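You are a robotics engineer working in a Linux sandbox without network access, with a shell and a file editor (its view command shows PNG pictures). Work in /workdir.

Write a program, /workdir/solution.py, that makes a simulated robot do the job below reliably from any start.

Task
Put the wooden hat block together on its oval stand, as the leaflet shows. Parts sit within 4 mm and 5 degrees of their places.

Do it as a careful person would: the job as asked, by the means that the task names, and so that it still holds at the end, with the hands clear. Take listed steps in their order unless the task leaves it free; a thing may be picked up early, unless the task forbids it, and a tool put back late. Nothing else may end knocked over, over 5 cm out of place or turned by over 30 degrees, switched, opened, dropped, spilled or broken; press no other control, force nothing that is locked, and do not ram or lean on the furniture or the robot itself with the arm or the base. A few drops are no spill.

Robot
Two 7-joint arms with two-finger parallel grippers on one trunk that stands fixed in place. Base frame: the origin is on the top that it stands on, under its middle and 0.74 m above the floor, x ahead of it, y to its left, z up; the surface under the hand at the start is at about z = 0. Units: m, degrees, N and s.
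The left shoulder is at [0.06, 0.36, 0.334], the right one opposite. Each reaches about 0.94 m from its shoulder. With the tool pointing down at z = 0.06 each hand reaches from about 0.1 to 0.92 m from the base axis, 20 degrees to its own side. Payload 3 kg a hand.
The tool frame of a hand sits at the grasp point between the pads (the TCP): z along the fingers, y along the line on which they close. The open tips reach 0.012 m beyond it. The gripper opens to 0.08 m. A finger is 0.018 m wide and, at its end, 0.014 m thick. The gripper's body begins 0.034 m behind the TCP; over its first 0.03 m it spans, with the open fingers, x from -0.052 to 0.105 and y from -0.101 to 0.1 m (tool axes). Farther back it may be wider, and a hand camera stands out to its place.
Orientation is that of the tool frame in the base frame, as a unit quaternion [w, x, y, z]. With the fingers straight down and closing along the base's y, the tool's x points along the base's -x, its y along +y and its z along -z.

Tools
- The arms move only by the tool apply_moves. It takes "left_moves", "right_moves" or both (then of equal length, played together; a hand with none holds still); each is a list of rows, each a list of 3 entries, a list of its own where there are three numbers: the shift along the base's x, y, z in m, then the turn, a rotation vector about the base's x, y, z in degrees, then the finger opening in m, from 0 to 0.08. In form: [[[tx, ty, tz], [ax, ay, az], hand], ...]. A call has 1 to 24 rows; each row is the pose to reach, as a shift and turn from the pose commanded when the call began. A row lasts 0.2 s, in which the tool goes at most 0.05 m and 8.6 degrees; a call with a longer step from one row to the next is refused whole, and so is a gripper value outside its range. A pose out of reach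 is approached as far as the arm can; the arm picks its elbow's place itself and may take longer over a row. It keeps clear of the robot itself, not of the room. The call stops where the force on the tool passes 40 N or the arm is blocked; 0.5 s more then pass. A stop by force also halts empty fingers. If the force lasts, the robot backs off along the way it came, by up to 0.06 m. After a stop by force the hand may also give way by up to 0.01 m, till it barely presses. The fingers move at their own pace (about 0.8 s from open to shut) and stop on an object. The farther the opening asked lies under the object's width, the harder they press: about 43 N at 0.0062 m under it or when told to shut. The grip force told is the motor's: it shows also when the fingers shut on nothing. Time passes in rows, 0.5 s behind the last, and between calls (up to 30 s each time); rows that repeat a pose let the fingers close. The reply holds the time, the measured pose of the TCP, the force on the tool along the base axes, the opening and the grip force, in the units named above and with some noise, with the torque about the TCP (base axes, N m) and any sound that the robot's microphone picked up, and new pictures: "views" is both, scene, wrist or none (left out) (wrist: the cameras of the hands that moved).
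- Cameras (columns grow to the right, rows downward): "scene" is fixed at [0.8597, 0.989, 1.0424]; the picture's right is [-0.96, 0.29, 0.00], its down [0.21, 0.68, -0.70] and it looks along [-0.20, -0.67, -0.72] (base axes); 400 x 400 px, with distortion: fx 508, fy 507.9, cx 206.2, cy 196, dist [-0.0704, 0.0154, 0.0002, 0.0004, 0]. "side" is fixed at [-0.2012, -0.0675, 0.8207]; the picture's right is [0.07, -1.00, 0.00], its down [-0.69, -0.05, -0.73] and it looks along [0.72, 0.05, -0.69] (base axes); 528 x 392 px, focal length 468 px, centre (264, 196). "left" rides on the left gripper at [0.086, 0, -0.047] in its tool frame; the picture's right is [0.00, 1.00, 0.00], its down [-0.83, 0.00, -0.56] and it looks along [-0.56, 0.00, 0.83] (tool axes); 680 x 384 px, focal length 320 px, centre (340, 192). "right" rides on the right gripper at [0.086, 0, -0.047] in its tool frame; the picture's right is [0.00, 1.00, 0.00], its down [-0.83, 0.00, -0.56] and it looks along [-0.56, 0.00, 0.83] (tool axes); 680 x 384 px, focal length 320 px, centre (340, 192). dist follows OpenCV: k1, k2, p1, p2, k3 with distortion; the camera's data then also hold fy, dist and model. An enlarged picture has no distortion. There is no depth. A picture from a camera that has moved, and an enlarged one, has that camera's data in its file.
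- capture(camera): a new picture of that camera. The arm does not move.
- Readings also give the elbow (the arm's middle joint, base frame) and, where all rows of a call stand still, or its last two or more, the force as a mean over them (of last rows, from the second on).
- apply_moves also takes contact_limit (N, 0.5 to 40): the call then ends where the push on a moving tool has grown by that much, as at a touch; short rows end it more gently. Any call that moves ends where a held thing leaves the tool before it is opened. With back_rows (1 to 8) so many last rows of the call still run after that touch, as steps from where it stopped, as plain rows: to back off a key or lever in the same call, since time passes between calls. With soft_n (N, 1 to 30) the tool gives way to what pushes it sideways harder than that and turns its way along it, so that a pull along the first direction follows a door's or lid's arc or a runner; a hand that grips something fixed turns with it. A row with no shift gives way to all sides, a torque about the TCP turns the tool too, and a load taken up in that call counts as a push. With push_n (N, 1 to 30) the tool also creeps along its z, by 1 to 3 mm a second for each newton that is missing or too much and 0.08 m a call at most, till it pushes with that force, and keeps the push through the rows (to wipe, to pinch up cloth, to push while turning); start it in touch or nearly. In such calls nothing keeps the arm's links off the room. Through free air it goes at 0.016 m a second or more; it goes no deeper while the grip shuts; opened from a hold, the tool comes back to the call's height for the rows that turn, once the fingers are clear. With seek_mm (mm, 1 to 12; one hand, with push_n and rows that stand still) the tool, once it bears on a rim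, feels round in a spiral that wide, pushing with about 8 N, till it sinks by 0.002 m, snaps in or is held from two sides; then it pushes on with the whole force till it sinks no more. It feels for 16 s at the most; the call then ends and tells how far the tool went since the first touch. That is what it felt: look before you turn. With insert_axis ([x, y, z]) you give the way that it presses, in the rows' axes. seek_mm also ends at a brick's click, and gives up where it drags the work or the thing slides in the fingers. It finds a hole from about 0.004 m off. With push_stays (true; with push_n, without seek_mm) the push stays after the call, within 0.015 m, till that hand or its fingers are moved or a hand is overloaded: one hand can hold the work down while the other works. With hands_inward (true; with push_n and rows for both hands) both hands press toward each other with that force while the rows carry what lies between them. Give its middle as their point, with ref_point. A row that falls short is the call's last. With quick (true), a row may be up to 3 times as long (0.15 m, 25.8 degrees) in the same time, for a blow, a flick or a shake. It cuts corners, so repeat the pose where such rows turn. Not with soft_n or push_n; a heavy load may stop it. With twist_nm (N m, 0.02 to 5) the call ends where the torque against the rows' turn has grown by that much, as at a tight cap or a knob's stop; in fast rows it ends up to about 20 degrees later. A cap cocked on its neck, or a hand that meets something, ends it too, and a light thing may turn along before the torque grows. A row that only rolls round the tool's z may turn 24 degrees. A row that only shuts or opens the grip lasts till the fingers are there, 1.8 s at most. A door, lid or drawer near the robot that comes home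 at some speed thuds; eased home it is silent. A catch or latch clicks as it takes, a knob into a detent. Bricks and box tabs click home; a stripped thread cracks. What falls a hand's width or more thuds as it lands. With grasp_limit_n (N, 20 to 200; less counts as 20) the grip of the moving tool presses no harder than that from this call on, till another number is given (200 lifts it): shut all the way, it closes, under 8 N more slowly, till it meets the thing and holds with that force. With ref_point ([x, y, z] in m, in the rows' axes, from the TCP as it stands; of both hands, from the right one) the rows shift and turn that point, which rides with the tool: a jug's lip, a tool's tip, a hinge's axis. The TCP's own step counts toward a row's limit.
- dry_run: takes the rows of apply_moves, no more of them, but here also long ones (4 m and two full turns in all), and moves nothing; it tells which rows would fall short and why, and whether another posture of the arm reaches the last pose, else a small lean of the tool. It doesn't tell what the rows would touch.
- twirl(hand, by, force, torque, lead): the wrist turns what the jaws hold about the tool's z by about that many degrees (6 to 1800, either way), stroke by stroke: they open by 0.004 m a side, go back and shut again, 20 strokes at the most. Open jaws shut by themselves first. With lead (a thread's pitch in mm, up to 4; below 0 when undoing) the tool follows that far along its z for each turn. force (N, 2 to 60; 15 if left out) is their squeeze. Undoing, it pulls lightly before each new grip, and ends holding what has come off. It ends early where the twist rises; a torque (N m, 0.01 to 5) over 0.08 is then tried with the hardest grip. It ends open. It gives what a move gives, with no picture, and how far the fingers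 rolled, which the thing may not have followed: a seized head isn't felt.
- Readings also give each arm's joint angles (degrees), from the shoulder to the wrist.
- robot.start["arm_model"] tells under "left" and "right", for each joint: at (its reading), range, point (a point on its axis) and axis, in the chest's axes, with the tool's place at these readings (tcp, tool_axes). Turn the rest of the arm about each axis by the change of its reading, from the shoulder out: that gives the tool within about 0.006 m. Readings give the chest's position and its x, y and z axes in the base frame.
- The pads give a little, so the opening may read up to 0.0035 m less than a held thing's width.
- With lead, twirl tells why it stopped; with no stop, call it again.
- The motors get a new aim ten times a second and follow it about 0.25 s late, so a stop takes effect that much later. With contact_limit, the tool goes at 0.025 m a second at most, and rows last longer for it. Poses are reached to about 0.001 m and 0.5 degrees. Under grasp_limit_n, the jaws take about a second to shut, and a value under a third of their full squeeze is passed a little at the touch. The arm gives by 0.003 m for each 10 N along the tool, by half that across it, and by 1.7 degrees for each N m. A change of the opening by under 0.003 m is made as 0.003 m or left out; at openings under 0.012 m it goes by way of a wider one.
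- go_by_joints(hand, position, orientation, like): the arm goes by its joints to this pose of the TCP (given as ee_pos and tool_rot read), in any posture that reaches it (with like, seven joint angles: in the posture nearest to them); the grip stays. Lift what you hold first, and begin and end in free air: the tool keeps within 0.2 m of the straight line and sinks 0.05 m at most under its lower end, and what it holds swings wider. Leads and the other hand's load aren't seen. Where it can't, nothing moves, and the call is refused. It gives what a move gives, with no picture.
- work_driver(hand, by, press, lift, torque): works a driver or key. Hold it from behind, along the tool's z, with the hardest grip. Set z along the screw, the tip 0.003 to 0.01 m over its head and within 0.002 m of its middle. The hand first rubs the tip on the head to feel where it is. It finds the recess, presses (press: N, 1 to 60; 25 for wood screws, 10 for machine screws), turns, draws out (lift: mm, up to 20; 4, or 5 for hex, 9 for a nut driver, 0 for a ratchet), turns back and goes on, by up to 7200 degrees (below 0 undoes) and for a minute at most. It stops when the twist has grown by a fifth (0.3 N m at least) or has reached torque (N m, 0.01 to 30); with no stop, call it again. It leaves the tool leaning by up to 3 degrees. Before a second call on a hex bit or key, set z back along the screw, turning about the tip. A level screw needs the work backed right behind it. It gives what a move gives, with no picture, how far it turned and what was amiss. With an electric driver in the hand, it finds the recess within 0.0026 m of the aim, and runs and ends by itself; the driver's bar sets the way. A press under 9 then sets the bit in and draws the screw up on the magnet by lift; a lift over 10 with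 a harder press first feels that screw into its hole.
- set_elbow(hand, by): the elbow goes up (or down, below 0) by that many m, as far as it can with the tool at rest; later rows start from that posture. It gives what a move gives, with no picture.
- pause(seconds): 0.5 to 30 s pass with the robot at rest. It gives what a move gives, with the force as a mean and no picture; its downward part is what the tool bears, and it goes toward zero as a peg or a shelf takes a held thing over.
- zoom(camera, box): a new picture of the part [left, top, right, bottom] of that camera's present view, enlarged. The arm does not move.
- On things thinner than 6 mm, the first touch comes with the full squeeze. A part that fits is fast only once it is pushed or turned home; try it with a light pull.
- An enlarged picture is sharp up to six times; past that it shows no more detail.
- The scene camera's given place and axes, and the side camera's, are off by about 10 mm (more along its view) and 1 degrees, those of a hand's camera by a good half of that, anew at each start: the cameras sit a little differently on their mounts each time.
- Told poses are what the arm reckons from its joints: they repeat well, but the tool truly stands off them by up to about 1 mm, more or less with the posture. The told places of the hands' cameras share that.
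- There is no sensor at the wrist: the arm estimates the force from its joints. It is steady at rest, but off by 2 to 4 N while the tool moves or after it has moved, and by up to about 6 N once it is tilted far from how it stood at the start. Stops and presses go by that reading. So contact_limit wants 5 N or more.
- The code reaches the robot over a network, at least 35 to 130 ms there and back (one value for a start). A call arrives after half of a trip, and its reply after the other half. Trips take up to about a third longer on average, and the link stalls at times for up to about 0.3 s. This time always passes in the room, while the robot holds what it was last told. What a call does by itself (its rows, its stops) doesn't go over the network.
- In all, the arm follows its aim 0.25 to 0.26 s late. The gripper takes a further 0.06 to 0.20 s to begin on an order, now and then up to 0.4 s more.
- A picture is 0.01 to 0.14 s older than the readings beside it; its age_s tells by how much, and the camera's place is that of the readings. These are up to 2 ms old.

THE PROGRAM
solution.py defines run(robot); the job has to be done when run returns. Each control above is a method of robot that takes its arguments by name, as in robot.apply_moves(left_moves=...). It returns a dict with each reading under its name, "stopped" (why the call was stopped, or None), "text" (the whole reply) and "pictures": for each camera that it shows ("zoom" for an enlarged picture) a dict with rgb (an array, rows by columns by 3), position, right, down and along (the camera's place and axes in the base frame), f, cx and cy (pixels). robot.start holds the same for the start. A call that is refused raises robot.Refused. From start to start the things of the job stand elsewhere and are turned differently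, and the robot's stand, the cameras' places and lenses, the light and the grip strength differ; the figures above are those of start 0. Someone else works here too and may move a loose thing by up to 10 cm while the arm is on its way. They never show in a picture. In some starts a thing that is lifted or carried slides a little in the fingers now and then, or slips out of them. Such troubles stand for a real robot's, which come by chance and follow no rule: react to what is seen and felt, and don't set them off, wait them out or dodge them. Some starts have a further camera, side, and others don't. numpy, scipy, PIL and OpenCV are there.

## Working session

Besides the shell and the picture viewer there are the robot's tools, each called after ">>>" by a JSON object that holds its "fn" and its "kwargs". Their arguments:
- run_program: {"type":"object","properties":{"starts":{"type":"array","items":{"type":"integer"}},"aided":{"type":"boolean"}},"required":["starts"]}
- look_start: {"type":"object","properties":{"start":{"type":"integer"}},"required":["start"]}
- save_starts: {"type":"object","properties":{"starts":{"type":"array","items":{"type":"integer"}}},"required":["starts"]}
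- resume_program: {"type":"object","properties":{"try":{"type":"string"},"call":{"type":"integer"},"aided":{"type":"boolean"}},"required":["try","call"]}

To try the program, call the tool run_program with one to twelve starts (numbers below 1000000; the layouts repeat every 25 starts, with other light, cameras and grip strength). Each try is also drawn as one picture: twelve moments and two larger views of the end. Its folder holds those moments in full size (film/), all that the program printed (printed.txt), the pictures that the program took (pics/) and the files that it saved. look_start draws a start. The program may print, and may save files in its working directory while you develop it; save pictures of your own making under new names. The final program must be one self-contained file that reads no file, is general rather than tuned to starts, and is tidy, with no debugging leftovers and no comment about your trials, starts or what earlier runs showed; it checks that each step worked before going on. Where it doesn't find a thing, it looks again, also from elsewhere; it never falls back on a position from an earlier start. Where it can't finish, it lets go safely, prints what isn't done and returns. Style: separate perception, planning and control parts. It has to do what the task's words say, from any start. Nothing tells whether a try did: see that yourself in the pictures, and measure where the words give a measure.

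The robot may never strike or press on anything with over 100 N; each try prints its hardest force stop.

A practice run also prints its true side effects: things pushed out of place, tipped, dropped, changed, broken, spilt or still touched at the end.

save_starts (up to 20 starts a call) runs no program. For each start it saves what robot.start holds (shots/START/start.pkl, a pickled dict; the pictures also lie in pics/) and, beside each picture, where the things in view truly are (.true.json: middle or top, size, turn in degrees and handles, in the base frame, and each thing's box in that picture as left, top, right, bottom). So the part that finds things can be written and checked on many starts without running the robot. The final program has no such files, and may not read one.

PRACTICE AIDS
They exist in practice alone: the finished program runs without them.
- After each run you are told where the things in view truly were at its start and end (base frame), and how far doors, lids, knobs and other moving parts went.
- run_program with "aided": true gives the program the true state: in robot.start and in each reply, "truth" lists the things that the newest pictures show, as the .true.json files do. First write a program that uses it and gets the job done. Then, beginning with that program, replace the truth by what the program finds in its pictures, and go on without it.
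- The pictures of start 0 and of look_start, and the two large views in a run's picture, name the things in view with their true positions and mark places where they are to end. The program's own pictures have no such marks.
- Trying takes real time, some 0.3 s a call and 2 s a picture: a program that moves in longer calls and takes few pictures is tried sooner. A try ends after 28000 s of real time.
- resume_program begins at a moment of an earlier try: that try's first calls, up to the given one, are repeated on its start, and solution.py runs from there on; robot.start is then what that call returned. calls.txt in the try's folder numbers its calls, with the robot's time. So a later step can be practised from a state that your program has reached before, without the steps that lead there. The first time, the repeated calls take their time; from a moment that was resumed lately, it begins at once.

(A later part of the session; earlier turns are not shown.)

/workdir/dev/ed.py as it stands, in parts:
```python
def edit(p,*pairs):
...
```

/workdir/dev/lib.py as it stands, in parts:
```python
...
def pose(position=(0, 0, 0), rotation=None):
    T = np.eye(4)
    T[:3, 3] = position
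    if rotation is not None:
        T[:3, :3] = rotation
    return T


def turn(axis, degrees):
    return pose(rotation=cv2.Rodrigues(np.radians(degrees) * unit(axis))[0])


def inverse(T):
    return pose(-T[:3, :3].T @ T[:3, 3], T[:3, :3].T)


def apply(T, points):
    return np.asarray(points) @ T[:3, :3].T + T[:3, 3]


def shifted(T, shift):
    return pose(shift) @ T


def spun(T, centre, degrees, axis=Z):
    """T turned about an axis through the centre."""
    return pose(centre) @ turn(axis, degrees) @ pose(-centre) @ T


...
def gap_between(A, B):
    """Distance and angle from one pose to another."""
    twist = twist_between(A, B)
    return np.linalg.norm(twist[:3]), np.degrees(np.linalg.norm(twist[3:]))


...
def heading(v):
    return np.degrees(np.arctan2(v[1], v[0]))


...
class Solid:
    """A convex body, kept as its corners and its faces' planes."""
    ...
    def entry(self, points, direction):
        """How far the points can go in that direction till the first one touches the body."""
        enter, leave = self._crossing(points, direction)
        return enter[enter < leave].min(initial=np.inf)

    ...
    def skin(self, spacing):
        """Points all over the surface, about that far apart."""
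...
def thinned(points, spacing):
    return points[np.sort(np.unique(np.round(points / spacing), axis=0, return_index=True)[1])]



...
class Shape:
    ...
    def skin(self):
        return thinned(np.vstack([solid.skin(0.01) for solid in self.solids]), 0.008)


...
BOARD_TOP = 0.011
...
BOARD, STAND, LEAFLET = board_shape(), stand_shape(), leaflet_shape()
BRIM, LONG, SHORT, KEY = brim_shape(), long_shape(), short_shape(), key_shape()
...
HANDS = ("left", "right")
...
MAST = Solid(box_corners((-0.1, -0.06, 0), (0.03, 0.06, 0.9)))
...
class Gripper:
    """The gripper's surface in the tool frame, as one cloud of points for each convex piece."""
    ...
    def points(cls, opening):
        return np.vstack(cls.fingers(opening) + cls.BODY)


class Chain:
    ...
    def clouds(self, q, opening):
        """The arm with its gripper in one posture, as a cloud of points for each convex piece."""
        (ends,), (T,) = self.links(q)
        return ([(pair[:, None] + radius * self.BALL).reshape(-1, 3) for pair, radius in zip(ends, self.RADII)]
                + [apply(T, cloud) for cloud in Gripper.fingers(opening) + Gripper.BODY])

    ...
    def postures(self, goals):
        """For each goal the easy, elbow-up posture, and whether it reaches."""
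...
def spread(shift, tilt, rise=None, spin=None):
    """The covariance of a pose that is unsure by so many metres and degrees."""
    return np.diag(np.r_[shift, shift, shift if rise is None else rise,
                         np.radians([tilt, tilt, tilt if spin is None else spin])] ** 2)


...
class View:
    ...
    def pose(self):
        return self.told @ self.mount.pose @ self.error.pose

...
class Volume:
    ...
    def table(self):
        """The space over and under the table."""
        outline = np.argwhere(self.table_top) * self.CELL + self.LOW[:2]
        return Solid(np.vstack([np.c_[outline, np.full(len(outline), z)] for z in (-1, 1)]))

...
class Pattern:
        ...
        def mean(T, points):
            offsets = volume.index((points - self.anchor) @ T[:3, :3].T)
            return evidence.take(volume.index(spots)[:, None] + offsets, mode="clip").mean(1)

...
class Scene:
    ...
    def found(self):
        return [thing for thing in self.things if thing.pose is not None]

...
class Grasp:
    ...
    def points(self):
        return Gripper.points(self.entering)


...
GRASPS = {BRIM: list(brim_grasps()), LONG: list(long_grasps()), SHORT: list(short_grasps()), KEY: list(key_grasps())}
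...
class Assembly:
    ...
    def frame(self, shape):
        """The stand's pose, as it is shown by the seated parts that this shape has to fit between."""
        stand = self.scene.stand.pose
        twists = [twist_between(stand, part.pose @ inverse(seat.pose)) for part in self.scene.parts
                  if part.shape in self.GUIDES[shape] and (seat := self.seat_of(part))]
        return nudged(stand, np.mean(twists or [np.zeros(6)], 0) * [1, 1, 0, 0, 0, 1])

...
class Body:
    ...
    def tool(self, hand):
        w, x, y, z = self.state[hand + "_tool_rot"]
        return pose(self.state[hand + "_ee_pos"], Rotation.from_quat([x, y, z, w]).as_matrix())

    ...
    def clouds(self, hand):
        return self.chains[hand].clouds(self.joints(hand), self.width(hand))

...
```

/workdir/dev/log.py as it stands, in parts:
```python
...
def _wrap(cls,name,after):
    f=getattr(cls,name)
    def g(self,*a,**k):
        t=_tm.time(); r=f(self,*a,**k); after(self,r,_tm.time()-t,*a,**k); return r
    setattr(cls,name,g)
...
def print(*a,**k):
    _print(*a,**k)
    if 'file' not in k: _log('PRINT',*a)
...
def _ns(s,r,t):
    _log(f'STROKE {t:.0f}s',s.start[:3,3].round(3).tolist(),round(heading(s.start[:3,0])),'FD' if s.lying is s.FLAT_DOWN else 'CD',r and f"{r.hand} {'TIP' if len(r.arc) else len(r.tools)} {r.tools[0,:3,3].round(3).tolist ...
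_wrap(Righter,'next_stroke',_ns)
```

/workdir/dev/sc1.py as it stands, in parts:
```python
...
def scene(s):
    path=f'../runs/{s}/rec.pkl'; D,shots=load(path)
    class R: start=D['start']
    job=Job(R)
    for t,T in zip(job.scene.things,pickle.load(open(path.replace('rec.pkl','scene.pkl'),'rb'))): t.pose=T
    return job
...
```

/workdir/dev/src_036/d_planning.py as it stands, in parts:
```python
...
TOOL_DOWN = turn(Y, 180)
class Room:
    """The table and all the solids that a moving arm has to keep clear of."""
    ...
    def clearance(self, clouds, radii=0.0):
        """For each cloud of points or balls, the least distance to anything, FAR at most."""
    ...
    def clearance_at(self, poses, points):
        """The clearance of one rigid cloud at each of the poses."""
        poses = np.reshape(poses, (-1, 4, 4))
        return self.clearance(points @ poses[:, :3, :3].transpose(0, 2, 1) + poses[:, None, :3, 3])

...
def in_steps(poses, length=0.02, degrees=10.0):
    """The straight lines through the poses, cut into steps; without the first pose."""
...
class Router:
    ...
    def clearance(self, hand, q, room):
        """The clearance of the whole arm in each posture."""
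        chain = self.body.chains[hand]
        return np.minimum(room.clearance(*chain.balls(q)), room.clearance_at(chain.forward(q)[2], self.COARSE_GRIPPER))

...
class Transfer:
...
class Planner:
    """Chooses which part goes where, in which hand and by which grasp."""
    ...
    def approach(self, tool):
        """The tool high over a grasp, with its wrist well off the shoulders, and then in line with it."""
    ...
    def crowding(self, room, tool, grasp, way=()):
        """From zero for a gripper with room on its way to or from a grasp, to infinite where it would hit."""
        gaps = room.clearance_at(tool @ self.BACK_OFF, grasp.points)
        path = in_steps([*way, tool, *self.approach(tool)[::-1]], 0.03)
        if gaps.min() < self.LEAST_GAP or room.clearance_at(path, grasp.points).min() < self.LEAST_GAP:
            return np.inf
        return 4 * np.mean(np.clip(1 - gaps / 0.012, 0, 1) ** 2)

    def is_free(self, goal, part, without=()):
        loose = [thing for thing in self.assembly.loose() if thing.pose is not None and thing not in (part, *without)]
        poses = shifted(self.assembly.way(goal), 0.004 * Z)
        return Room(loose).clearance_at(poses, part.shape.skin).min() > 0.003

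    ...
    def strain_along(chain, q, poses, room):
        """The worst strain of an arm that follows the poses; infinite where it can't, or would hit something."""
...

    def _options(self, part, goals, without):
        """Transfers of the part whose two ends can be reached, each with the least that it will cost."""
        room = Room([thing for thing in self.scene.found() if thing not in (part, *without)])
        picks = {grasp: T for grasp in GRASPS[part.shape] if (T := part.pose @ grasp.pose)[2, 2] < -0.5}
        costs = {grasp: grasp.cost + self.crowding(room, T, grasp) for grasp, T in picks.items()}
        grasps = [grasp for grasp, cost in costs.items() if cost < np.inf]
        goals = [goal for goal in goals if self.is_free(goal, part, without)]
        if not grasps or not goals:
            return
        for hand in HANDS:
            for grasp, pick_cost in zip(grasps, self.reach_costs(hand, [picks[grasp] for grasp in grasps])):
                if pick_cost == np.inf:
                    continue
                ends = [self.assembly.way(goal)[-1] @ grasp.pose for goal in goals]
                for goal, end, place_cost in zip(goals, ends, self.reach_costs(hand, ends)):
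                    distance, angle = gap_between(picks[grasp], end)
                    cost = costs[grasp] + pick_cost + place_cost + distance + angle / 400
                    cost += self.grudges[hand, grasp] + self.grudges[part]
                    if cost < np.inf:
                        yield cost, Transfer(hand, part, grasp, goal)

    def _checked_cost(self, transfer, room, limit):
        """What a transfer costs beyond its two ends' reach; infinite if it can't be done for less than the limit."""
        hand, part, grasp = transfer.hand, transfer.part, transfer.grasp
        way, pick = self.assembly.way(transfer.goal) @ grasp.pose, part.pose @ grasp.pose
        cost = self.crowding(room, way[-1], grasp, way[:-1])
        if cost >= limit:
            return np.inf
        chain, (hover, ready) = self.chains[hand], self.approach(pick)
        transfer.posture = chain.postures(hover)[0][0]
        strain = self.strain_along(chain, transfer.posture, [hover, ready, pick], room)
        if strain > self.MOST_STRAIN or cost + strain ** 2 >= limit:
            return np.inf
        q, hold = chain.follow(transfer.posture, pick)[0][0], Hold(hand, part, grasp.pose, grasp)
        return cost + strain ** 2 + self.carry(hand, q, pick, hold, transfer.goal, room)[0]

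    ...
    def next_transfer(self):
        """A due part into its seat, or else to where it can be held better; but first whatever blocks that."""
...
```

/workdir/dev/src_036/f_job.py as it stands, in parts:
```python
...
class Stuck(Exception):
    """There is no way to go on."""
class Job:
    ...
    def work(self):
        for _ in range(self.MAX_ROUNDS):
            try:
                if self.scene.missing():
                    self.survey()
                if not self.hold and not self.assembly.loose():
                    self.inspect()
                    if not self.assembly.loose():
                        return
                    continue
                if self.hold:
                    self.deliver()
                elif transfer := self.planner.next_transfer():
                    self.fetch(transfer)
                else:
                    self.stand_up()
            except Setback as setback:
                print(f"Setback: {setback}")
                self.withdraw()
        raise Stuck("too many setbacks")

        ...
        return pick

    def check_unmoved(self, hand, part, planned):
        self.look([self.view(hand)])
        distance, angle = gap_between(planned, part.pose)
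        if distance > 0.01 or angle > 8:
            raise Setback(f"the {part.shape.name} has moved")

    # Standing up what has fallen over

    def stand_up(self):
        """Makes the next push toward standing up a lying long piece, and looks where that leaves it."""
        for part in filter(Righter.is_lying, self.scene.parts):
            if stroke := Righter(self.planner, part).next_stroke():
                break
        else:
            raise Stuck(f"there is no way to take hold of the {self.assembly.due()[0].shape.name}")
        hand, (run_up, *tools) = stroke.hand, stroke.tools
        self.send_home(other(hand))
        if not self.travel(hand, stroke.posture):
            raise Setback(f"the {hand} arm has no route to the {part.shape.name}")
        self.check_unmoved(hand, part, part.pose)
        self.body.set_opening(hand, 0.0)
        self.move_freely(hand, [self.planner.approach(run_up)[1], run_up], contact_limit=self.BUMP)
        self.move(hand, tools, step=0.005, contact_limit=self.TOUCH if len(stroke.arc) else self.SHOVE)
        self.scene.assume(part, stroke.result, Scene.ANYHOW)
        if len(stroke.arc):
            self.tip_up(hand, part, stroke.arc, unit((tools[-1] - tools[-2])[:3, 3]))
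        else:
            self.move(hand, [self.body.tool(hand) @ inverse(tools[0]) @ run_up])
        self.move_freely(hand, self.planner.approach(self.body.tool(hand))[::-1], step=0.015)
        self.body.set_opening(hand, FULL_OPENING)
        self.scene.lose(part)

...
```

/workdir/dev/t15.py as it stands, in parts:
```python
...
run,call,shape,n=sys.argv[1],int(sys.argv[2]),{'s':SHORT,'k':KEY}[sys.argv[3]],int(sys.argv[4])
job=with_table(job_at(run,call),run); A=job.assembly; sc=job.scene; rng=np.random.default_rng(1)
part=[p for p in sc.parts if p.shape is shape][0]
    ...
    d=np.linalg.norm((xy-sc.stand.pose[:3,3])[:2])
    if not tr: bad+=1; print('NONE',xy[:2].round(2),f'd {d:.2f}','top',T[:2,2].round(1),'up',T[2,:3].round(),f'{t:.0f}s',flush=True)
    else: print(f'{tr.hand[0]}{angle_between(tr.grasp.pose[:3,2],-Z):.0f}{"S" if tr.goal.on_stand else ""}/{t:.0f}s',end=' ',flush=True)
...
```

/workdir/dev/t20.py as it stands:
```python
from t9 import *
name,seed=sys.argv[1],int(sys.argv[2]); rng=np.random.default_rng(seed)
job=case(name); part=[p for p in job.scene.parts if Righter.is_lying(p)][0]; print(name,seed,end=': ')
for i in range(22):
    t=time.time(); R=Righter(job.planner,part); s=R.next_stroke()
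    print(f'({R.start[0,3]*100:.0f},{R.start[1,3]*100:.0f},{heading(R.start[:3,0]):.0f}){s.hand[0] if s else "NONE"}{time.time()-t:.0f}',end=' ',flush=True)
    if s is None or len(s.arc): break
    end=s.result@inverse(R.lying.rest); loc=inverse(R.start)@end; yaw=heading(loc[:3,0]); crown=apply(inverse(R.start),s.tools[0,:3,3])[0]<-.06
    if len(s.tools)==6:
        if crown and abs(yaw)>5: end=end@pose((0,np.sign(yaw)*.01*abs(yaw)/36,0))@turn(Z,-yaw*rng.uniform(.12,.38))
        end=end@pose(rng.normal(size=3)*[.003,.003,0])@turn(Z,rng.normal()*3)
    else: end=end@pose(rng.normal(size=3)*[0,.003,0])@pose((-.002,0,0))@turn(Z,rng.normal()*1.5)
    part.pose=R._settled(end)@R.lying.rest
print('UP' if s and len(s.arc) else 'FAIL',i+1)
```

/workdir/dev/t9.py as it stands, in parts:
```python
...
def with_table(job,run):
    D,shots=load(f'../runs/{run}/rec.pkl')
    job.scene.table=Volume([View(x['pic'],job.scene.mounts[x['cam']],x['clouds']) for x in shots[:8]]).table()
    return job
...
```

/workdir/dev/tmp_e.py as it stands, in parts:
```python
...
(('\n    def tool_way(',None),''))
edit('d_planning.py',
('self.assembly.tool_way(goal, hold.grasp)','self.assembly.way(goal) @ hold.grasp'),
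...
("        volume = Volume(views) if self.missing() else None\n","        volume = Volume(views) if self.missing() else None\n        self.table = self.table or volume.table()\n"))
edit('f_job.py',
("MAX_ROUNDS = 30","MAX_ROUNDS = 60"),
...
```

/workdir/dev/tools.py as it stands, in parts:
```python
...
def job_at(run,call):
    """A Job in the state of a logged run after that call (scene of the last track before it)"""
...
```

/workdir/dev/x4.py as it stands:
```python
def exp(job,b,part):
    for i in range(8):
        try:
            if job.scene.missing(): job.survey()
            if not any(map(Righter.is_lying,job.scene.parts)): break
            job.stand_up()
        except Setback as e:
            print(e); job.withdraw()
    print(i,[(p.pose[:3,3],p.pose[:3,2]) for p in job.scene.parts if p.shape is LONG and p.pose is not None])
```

```bash
cd /workdir/dev; export OMP_NUM_THREADS=1 OPENBLAS_NUM_THREADS=1; cat o1.txt; pkill -f t20.py; sleep 1; pkill -f t20.py; cat > ../src/d_righting.py <<'E'


# ======================================================================================
# Planning: what the jaws can't take is pushed with the shut fingertips. A long piece on its
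# side is too wide for them: it goes with its foot against the board's edge, and up over that
# ======================================================================================

@dataclass(eq=False)
class Push:
    """The poses that a part goes through, and for each way of pointing the shut fingers, those of the tool.

    The tool's poses from the level one on are the arc that tips the part up, if the push ends with that.
    """
    motion: np.ndarray
    tools: np.ndarray
    level: int

    @property
    def tips_up(self):
        return self.tools.shape[1] > self.level


@dataclass
class Stroke:
    """A push as one arm is to make it, and where that leaves the part."""
    hand: str
    posture: np.ndarray
    tools: np.ndarray
    arc: np.ndarray
    result: np.ndarray


class Resting:
    """A part in one way of resting, and how a fingertip can push it.

    Its poses are those of a level frame on the floor under its centre of mass.
    A spot to push on is the heading of the push, and how far to the left of the centre of mass it acts.
    """

    RUN_UP = 0.012
    OVERRUN = 0.005
    FIST = Gripper.points(0.0)
    POINTINGS = [turn(Z, bearing) @ turn(Y, lean) @ turn(Z, roll) @ TOOL_DOWN for roll in range(0, 360, 30)
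                 for bearing, lean in [(0, 0), *itertools.product(range(0, 360, 45), (18, 34, 50))]]

    def __init__(self, shape, rest, height, spots):
        """Takes the part's pose in that frame, and the height and the spots to push at."""
        self.rest, self.height, self.spots = rest, height, spots
        self.solid = Solid(apply(rest, shape.corners))
        self.skin = self.solid.skin(0.015)
        self.base = self.skin[self.skin[:, 2] < BOARD_TOP + 0.002]

    def _touching(self, T, ahead):
        """The tool brought up to the part from behind T; None unless a finger's back meets it, clear of the pads."""
        T = shifted(T, -0.15 * ahead)
        T = shifted(T, min(self.solid.entry(apply(T, self.FIST), ahead), 0.3) * ahead)
        gaps = self.solid.distance(apply(T, self.FIST))
        pads, body = np.abs(self.FIST[:, 1]) < 0.0075, self.FIST[:, 2] < -0.03
        return T if gaps[pads].min() > 0.0015 and gaps[body].min() > 0.004 else None

    def _fingertip(self, T, ahead):
        """The foremost and lowest point of the fingers, in the tool's frame."""
        tips = self.FIST[self.FIST[:, 2] > 0.011]
        reach = apply(T, tips) @ (ahead - Z)
        return tips[reach > reach.max() - 0.001].mean(0)

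    @cached_property
    def touches(self):
        touches = {}
        for bearing, side in self.spots:
            ahead, left = turn(Z, bearing)[:3, :2].T
            point = side * left + self.height * Z
            tools = [shifted(T, point - apply(T, self._fingertip(T, ahead))) for T in self.POINTINGS]
            tools = [self._touching(T, ahead) for T in tools if apply(T, self.FIST)[:, 2].min() > 0.004]
            touches[bearing, side] = np.reshape([T for T in tools if T is not None], (-1, 4, 4))
        return touches

    def push(self, spot, motion, touches=None, beyond=OVERRUN):
        """The tool runs up to the spot, goes along with the part, and a little beyond."""
        ahead = turn(Z, spot[0])[:3, 0]
        path = np.array([pose(-self.RUN_UP * ahead), *motion, motion[-1] @ pose(beyond * ahead)])
        return Push(np.array(motion), path @ (self.touches[spot] if touches is None else touches)[:, None], len(path))


class Lying(Resting):
    """The long piece on its flat or its curved side, with its frame's x toward its foot."""

    FOOT = 0.048
    FEEL = 0.011
    TIPPINGS = np.linspace(0, 84, 13)
    CROWN = (0, 0)
    SPOTS = [CROWN, (0, -0.035), (0, 0.035), (90, 0), (-90, 0), *((180, y) for y in (0, -0.02, 0.02, -0.055, 0.055))]

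    def __init__(self, up, height, gyration):
        """Takes the way that its curved side faces, the height to push at, and how widely its weight is spread."""
        super().__init__(LONG, pose((self.FOOT, 0, LONG.high[1]), np.c_[-up * Y, up * Z, -X]), height, self.SPOTS)
        self.gyration = gyration

    @cached_property
    def slides(self):
        """A push beside the centre of mass turns the piece about a point on the other side of it."""
        pushes = []
        for (bearing, side), length in itertools.product(self.spots, (0.025, 0.06)):
            left = turn(Z, bearing)[:3, 1]
            pivot = -self.gyration ** 2 / (side or 1e-5) * left
            lever = self.touches[bearing, side][:, :2, 3].mean(0) - pivot[:2]
            angle = np.degrees(length / np.linalg.norm(lever)) * np.sign(pivot @ left)
            pushes.append(self.push((bearing, side), [spun(np.eye(4), pivot, a) for a in np.linspace(0, angle, 4)]))
        return pushes

    @cached_property
    def tipping(self):
        return np.array([spun(np.eye(4), self.FOOT * X + BOARD_TOP * Z, angle, Y) for angle in self.TIPPINGS])

    def _arc(self, first):
        """The fingertip lifts the crown round, while the tool leans ahead as little as will keep the pads clear."""
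        tip = apply(first, self._fingertip(first, X))
        for lean in range(0, 61, 10):
            turns = self.TIPPINGS * (lean / self.TIPPINGS[-1] - 1)
            touching = (self._touching(spun(first, tip, angle, Y), X) for angle in turns[::-1])
            touching = list(itertools.takewhile(lambda T: T is not None, touching))
            if len(touching) == len(turns):
                return self.tipping @ touching[::-1]
        return None

    @cached_property
    def arcs(self):
        return np.array([path for path in map(self._arc, self.touches[self.CROWN]) if path is not None])

    def tip_up(self, motion):
        """A push on the crown that brings the foot flush with the edge, and then tips the piece up."""
        push, flush = self.push(self.CROWN, motion, self.arcs[:, 0], self.FEEL), motion[-1]
        return Push(np.vstack([motion, flush @ self.tipping]), np.hstack([push.tools, flush @ self.arcs]), push.level)


class Pusher:
    """Tells which pushes a part has room for, and how an arm can make them."""

    COARSE_FIST = thinned(Resting.FIST, 0.012)

    def __init__(self, planner, part, resting):
        self.planner, self.scene, self.part, self.resting = planner, planner.scene, part, resting
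        self.rooms = {hand: planner.router.room(hand, (part,), other_at_home=True) for hand in HANDS}
        self.obstacles = Room([thing for thing in self.scene.found() if thing not in (part, self.scene.board)],
                              [MAST] + [Solid(planner.router.body.clouds(hand)[0]) for hand in HANDS])

    def _on_board(self, points):
        """How far inside the board's outline the points are."""
        return (BOARD.high[:2] - np.abs(apply(inverse(self.scene.board.pose), points)[..., :2])).min(-1)

    def _has_way(self, start, push):
        """Whether the part stays on the table, meets nothing, and doesn't have to climb onto the board."""
        poses = start @ push.motion
        gaps = self.obstacles.clearance_at(shifted(poses, 0.008 * Z), self.resting.skin)
        overlaps = np.array([self._on_board(apply(T, self.resting.base)).max() for T in poses])
        if self._on_board(start[:3, 3]) < 0 and overlaps.max() > max(overlaps[0], 0) + 0.006 and not push.tips_up:
            return False
        overhangs = self.scene.table.distance(poses[:, :3, 3])
        return gaps.min() > min(0.005, gaps[0] - 0.001) and overhangs[-1] < max(-0.08, overhangs[0] - 0.01)

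    def _stroke(self, start, push):
        """The easiest way for an arm to make the push, or None."""
        if not len(push.tools) or not self._has_way(start, push):
            return None
        paths, options = start @ push.tools, []
        for hand in HANDS:
            gaps = self.rooms[hand].clearance_at(paths[:, [0, -1]], self.COARSE_FIST).reshape(-1, 2).min(1)
            clear = paths[gaps > 0.003]
            costs = self.planner.reach_costs(hand, clear[:, [0, -1]]).reshape(-1, 2).sum(1) if len(clear) else []
            options += [(cost + path[0, 2, 2], hand, path) for cost, path in zip(costs, clear) if cost < np.inf]
        for _, hand, path in sorted(options, key=lambda option: option[0])[:10]:
            way = [*self.planner.approach(path[0]), *path, *self.planner.approach(path[-1])[::-1]]
            chain, room = self.planner.chains[hand], self.rooms[hand]
            (q,), _ = chain.postures(way[0])
            if (room.clearance_at(in_steps(way), Resting.FIST).min() > 0.003
                    and self.planner.strain_along(chain, q, way, room) < Planner.MOST_STRAIN):
                return Stroke(hand, q, *np.split(path, [push.level]), start @ push.motion[-1] @ self.resting.rest)
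        return None


class Nudger(Pusher):
    """Pushes a part that the jaws can't get at straight ahead, to where it can best be taken."""

    SPOTS = [(bearing, 0) for bearing in range(0, 360, 30)]
    MOST_NUDGES = 6

    def __init__(self, planner, part):
        middle, floor = apply(part.pose, part.shape.core[0]), apply(part.pose, part.shape.corners)[:, 2].min()
        self.start = pose([*middle[:2], floor]) @ turn(Z, heading(min(part.pose[:3, :3].T, key=lambda a: abs(a[2]))))
        super().__init__(planner, part, Resting(part.shape, inverse(self.start) @ part.pose, 0.022, self.SPOTS))

    def next_stroke(self):
        self.planner.grudges["nudges", self.part] += 1
        if self.planner.grudges["nudges", self.part] > self.MOST_NUDGES:
            return None
        pushes = [self.resting.push(spot, [pose(d * turn(Z, spot[0])[:3, 0]) for d in np.linspace(0, length, 5)])
                  for spot in self.SPOTS for length in (0.04, 0.09)]
        strokes = [stroke for push in pushes if (stroke := self._stroke(self.start, push))]
        return min(strokes, key=self._awkwardness, default=None)

    def _awkwardness(self, stroke):
        """The cost of the third best way to take the part afterward; without three, how near other things are."""
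        room = Room([thing for thing in self.scene.found() if thing is not self.part])
        costs = sorted(cost for cost, _, _ in self.planner.picks(self.part.shape, stroke.result, room))
        gap = self.obstacles.clearance(stroke.result[None, None, :3, 3], 0.15)[0]
        return costs[2] if len(costs) > 2 else 20 - len(costs) - gap


class Righter(Pusher):
    """Searches for the fewest pushes that stand a lying long piece on the board."""

    FLAT_DOWN, CURVE_DOWN = Lying(1, 0.016, 0.05), Lying(-1, 0.03, 0.028)
    MOST_TRIALS = 400

    def __init__(self, planner, part):
        super().__init__(planner, part, self.FLAT_DOWN if part.pose[2, 1] > 0 else self.CURVE_DOWN)
        self.start = self._settled(pose(apply(part.pose, Lying.FOOT * Z)) @ turn(Z, heading(-part.pose[:3, 2])))
        halves = np.tile(BOARD.high[:2], 2)
        self.edges = [(self.scene.board.pose @ turn(Z, 90 * i) @ pose(-halves[i] * X), halves[i - 1]) for i in range(4)]

    @staticmethod
    def is_lying(part):
        return part.shape is LONG and part.pose is not None and abs(part.pose[2, 1]) > 0.8

    def _settled(self, T):
        return shifted(T, (BOARD_TOP * (self._on_board(T[:3, 3]) > 0) - T[2, 3]) * Z)

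    def _dockings(self, start):
        """With its foot near an edge, the push that brings it flush; a short one can tip the piece up too."""
        for edge, half in self.edges:
            local = inverse(edge) @ start
            yaw = heading(local[:3, 0])
            corner = apply(local, (Lying.FOOT, -np.sign(yaw) * self.resting.base[:, 1].max(), 0))
            gap = -corner[0] / np.cos(np.radians(yaw))
            touching = local @ pose(gap * X)
            flush = spun(touching, corner + gap * local[:3, 0], -yaw)
            if abs(yaw) < 25 and -0.004 < gap < 0.06 and abs(flush[1, 3]) < half - 0.04:
                motion = inverse(local) @ [local, touching, flush]
                yield self.resting.push(Lying.CROWN, motion)
                if abs(yaw) < 8 and gap < 0.015:
                    yield self.resting.tip_up(motion)

    def _berths(self, edge, half):
        """The poses against one of the board's edges from which the piece can be tipped up."""
        poses = [edge @ pose((-Lying.FOOT, y, 0)) for y in np.arange(0.05 - half, half - 0.04, 0.03)]
        tip_up = self.resting.tip_up([np.eye(4)])
        return [T for T in poses if gap_between(T, self.start)[0] < 0.45 and self._stroke(T, tip_up)]

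    @staticmethod
    def _to_go(T, berths):
        return min(distance + angle / 900 for distance, angle in (gap_between(T, berth) for berth in berths))

    @staticmethod
    def _cell(T):
        return (*np.round(T[:3, 3] / 0.012), round(heading(T[:3, 0]) / 8))

    def next_stroke(self):
        """The first push toward the nearest edge to tip the piece up at; edges that it had no way to come last."""
        grudges = self.planner.grudges
        edges = {i: berths for i, edge in enumerate(self.edges) if (berths := self._berths(*edge))}
        for i in sorted(edges, key=lambda i: (grudges["edge", i], self._to_go(self.start, edges[i]))):
            if stroke := self._first_stroke(edges[i]):
                return stroke
            grudges["edge", i] += 1
        return None

    def _first_stroke(self, berths):
        """The first push of the best series; one that was made twice from the same place isn't tried again."""
        order, seen, frontier, grudges = itertools.count(), set(), [], self.planner.grudges

        def branch(start, pushes_so_far, first):
            for push in [*self._dockings(start), *self.resting.slides]:
                guess = -np.inf if push.tips_up else pushes_so_far + 35 * self._to_go(start @ push.motion[-1], berths)
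                heapq.heappush(frontier, (guess, next(order), start, push, pushes_so_far + 1, first))

        branch(self.start, 0, None)
        for _ in range(self.MOST_TRIALS):
            if not frontier:
                break
            _, _, start, push, count, first = heapq.heappop(frontier)
            end = start @ push.motion[-1]
            cell, step = (self._cell(end), push.level), (self._cell(start), self._cell(end))
            if cell not in seen and grudges[step] < 2 and (stroke := self._stroke(start, push)):
                first = first or (stroke, step)
                if push.tips_up:
                    grudges[first[1]] += 1
                    return first[0]
                seen.add(cell)
                branch(self._settled(end), count, first)
        return None
E
python - <<'E'
from ed import edit
edit('d_planning.py',
(("    def _options(self","    def _checked_cost("),'''    def picks(self, shape, T, room):
        """The hands and grasps that can take a part of that shape at T, each with its cost."""
        grasps = [grasp for grasp in GRASPS[shape] if (T @ grasp.pose)[2, 2] < -0.5]
        costs = {grasp: grasp.cost + self.crowding(room, T @ grasp.pose, grasp) for grasp in grasps}
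        grasps = [grasp for grasp in grasps if costs[grasp] < np.inf]
        for hand in HANDS if grasps else []:
            reach_costs = self.reach_costs(hand, [T @ grasp.pose for grasp in grasps])
            yield from ((costs[grasp] + cost, hand, grasp) for grasp, cost in zip(grasps, reach_costs) if cost < np.inf)

    def _options(self, part, goals, without):
        """Transfers of the part whose two ends can be reached, each with the least that it will cost."""
        room = Room([thing for thing in self.scene.found() if thing not in (part, *without)])
        goals = [goal for goal in goals if self.is_free(goal, part, without)]
        for pick_cost, hand, grasp in self.picks(part.shape, part.pose, room) if goals else []:
            ends = [self.assembly.way(goal)[-1] @ grasp.pose for goal in goals]
            for goal, end, place_cost in zip(goals, ends, self.reach_costs(hand, ends)):
                distance, angle = gap_between(part.pose @ grasp.pose, end)
                cost = pick_cost + place_cost + distance + angle / 400 + self.grudges[hand, grasp] + self.grudges[part]
                if cost < np.inf:
                    yield cost, Transfer(hand, part, grasp, goal)

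'''))
edit('f_job.py',
("                    self.stand_up()\n","                    self.push(*self.next_push())\n"),
(("    # Standing up what has fallen over","        hand, (run_up, *tools)"),'''    # Pushing what the jaws can't take

    def next_push(self):
        due = [part for part in self.assembly.due() if part.pose is not None and part.shape is not BRIM]
        pushers = [(Righter, part) for part in self.scene.parts if Righter.is_lying(part)]
        for pusher, part in pushers + [(Nudger, part) for part in due] if self.scene.board.pose is not None else []:
            if stroke := pusher(self.planner, part).next_stroke():
                return part, stroke
        raise Stuck(f"there is no way to take hold of the {self.assembly.due()[0].shape.name}")

    def push(self, part, stroke):
        """Makes the stroke; where that leaves the part has then to be seen."""
'''))
s=open('log.py').read().replace("s.lying is s.FLAT_DOWN","s.resting is Righter.FLAT_DOWN")+"_wrap(Nudger,'next_stroke',_ns)\n"; open('log.py','w').write(s)
for f in ('t20.py','t12.py'): s=open(f).read().replace('R.lying','R.resting'); open(f,'w').write(s)
s=open('x4.py').read().replace('job.stand_up()','job.push(*job.next_push())'); open('x4.py','w').write(s)
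s=open('t15.py').read().replace("job=with_table(job_at(run,call),run);","job=with_table(job_at(run,call),run); job.body.state={**job.body.state,**{h+'_joint angles':job.router.homes[h] for h in HANDS}};")
s=s.replace("""    if not tr: bad+=1; print(""","""    k=0
    while not tr and k<3:
        job.planner.grudges.clear(); t=time.time(); st=Nudger(job.planner,part).next_stroke(); k+=1
        if not st: break
        part.pose=st.result; tr=job.planner.next_transfer(); print(f'[N{st.hand[0]} {xy[:2].round(2)}>{apply(part.pose,shape.middle)[:2].round(2)} {time.time()-t:.0f}s]',end='',flush=True)
    if not tr: bad+=1; print(""").replace("rng=np.random.default_rng(1)","rng=np.random.default_rng(int(sys.argv[5]))")
open('t15.py','w').write(s)
E
python build.py rec.py log.py; timeout 560 python t15.py 035_start12 285 s 40 1 > o1.txt 2>&1 & timeout 560 python t15.py 035_start18 176 k 40 2 > o2.txt 2>&1; wait; cat o1.txt; echo; cat o2.txt
```

```text
019_start8:94 1: (28,38,-5)r193 (29,44,-9)r32 (30,50,-8)l18 (30,49,-37)l23 (30,47,-62)l26 (30,47,-71)l13 (28,52,-71)l5 (33,54,-65)l8 (38,57,-63)l7 (40,54,-63)l6 (39,55,-98)l4 (45,55,-98)l4 UP 12
019_start8:94 2: (28,38,-5)r188 (28,44,-13)l27 (29,42,-38)l22 (29,40,-67)r15 (29,41,-104)r25 (30,47,-103)l13 (32,46,-101)l41 [Nl [0.34 0.49]>[0.35 0.45] 22s][Nl [0.34 0.49]>[0.36 0.49] 18s]l55/1798783168s l45/2s [Nl [0.29 0.34]>[0.3  0.31] 21s][Nl [0.29 0.34]>[0.22 0.33] 11s]NONE [0.29 0.34] d 0.35 top [-0.3  1. ] up [0. 1. 0.] 1798783228s
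l45/2s r45/1s [Nl [0.59 0.24]>[0.53 0.3 ] 8s]l55/1798783237s l83/3s [Nl [ 0.58 -0.11]>[ 0.49 -0.12] 12s]l45/1798783248s [Nr [0.29 0.28]>[0.25 0.28] 7s]NONE [0.29 0.28] d 0.31 top [ 0.5 -0.8] up [ 0. -1.  0.] 1798783267s
l83/1s l45/1s l45/1s [Nl [ 0.56 -0.12]>[ 0.53 -0.15] 13s][Nr [ 0.56 -0.12]>[ 0.53 -0.19] 14s]r55/1798783292s l45/1s l55/1s l45/2s [Nr [ 0.33 -0.05]>[ 0.33 -0.09] 5s][Nr [ 0.33 -0.05]>[ 0.32 -0.13] 6s][Nl [ 0.33 -0.05]>[ 0.31 -0.17] 6s]NONE [ 0.33 -0.05] d 0.23 top [0.1 1. ] up [0. 1. 0.] 1798783321s
l45/2s l45/1s r45/2s l45/1s l45/1s l45/8s r45/1s r45/1s l45/1s l45/1s [Nl [0.31 0.5 ]>[0.27 0.42] 22s][Nl [0.31 0.5 ]>[0.23 0.41] 24s][Nl [0.31 0.5 ]>[0.22 0.38] 21s]NONE [0.31 0.5 ] d 0.48 top [-1.  -0.1] up [1. 0. 0.] 1798783392s
l45/1s r55/1s r45/1s l83/2s l45/1s l45/3s l0/2s r55/2s l45/1s l70/2s r83/7s l83/6s bad 4 of 40

l35/1s l35/1s l35/1s l35/1s l55/1s l70/1s l35/1s r55/3s r35/1s l35/1s l35/7s l35/1s r35/1s l35/1s l35/6s l35/1s l35/1s l35/1s l35/2s l35/1s l35/1s l35/1s l35/2s [Nl [0.28 0.45]>[0.25 0.42] 13s][Nl [0.28 0.45]>[0.21 0.42] 14s][Nl [0.28 0.45]>[0.24 0.39] 9s]NONE [0.28 0.45] d 0.44 top [-1.  -0.1] up [ 0. -1.  0.] 1798783201s
l35/1s r45/2s l35/1s r45/2s l35/1s l35/1s r83/3s r45/2s [Nl [0.59 0.27]>[0.53 0.35] 5s]l35/1798783224s [Nr [0.32 0.43]>[0.33 0.47] 19s]l35/1798783240s r35/1s l35/2s [Nl [0.6  0.24]>[0.57 0.27] 7s]l70/1798783262s l35/1s l35/1s l35/1s bad 1 of 40
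```

```bash
cd /workdir; wc -l src/*; cat dev/build.py; ls runs | tail -5
```

```text
   141 src/a_geometry.py
   277 src/b_models.py
   186 src/c_perception.py
   341 src/c_search.py
   149 src/d_grasps.py
   377 src/d_planning.py
   290 src/d_righting.py
    77 src/e_control.py
   364 src/f_job.py
  2202 total
import sys,glob
parts=sorted(glob.glob('/workdir/src/*.py'))
txt=''.join(open(p).read() for p in parts)
open('/workdir/dev/lib.py','w').write(txt)
if len(sys.argv)>1:
    for extra in sys.argv[1:]:
        if extra!='final': txt+='\n\n'+open('/workdir/dev/'+extra).read()
    open('/workdir/solution.py','w').write(txt)
036_start21
036_start22
036_start23
036_start24
036_start8
```

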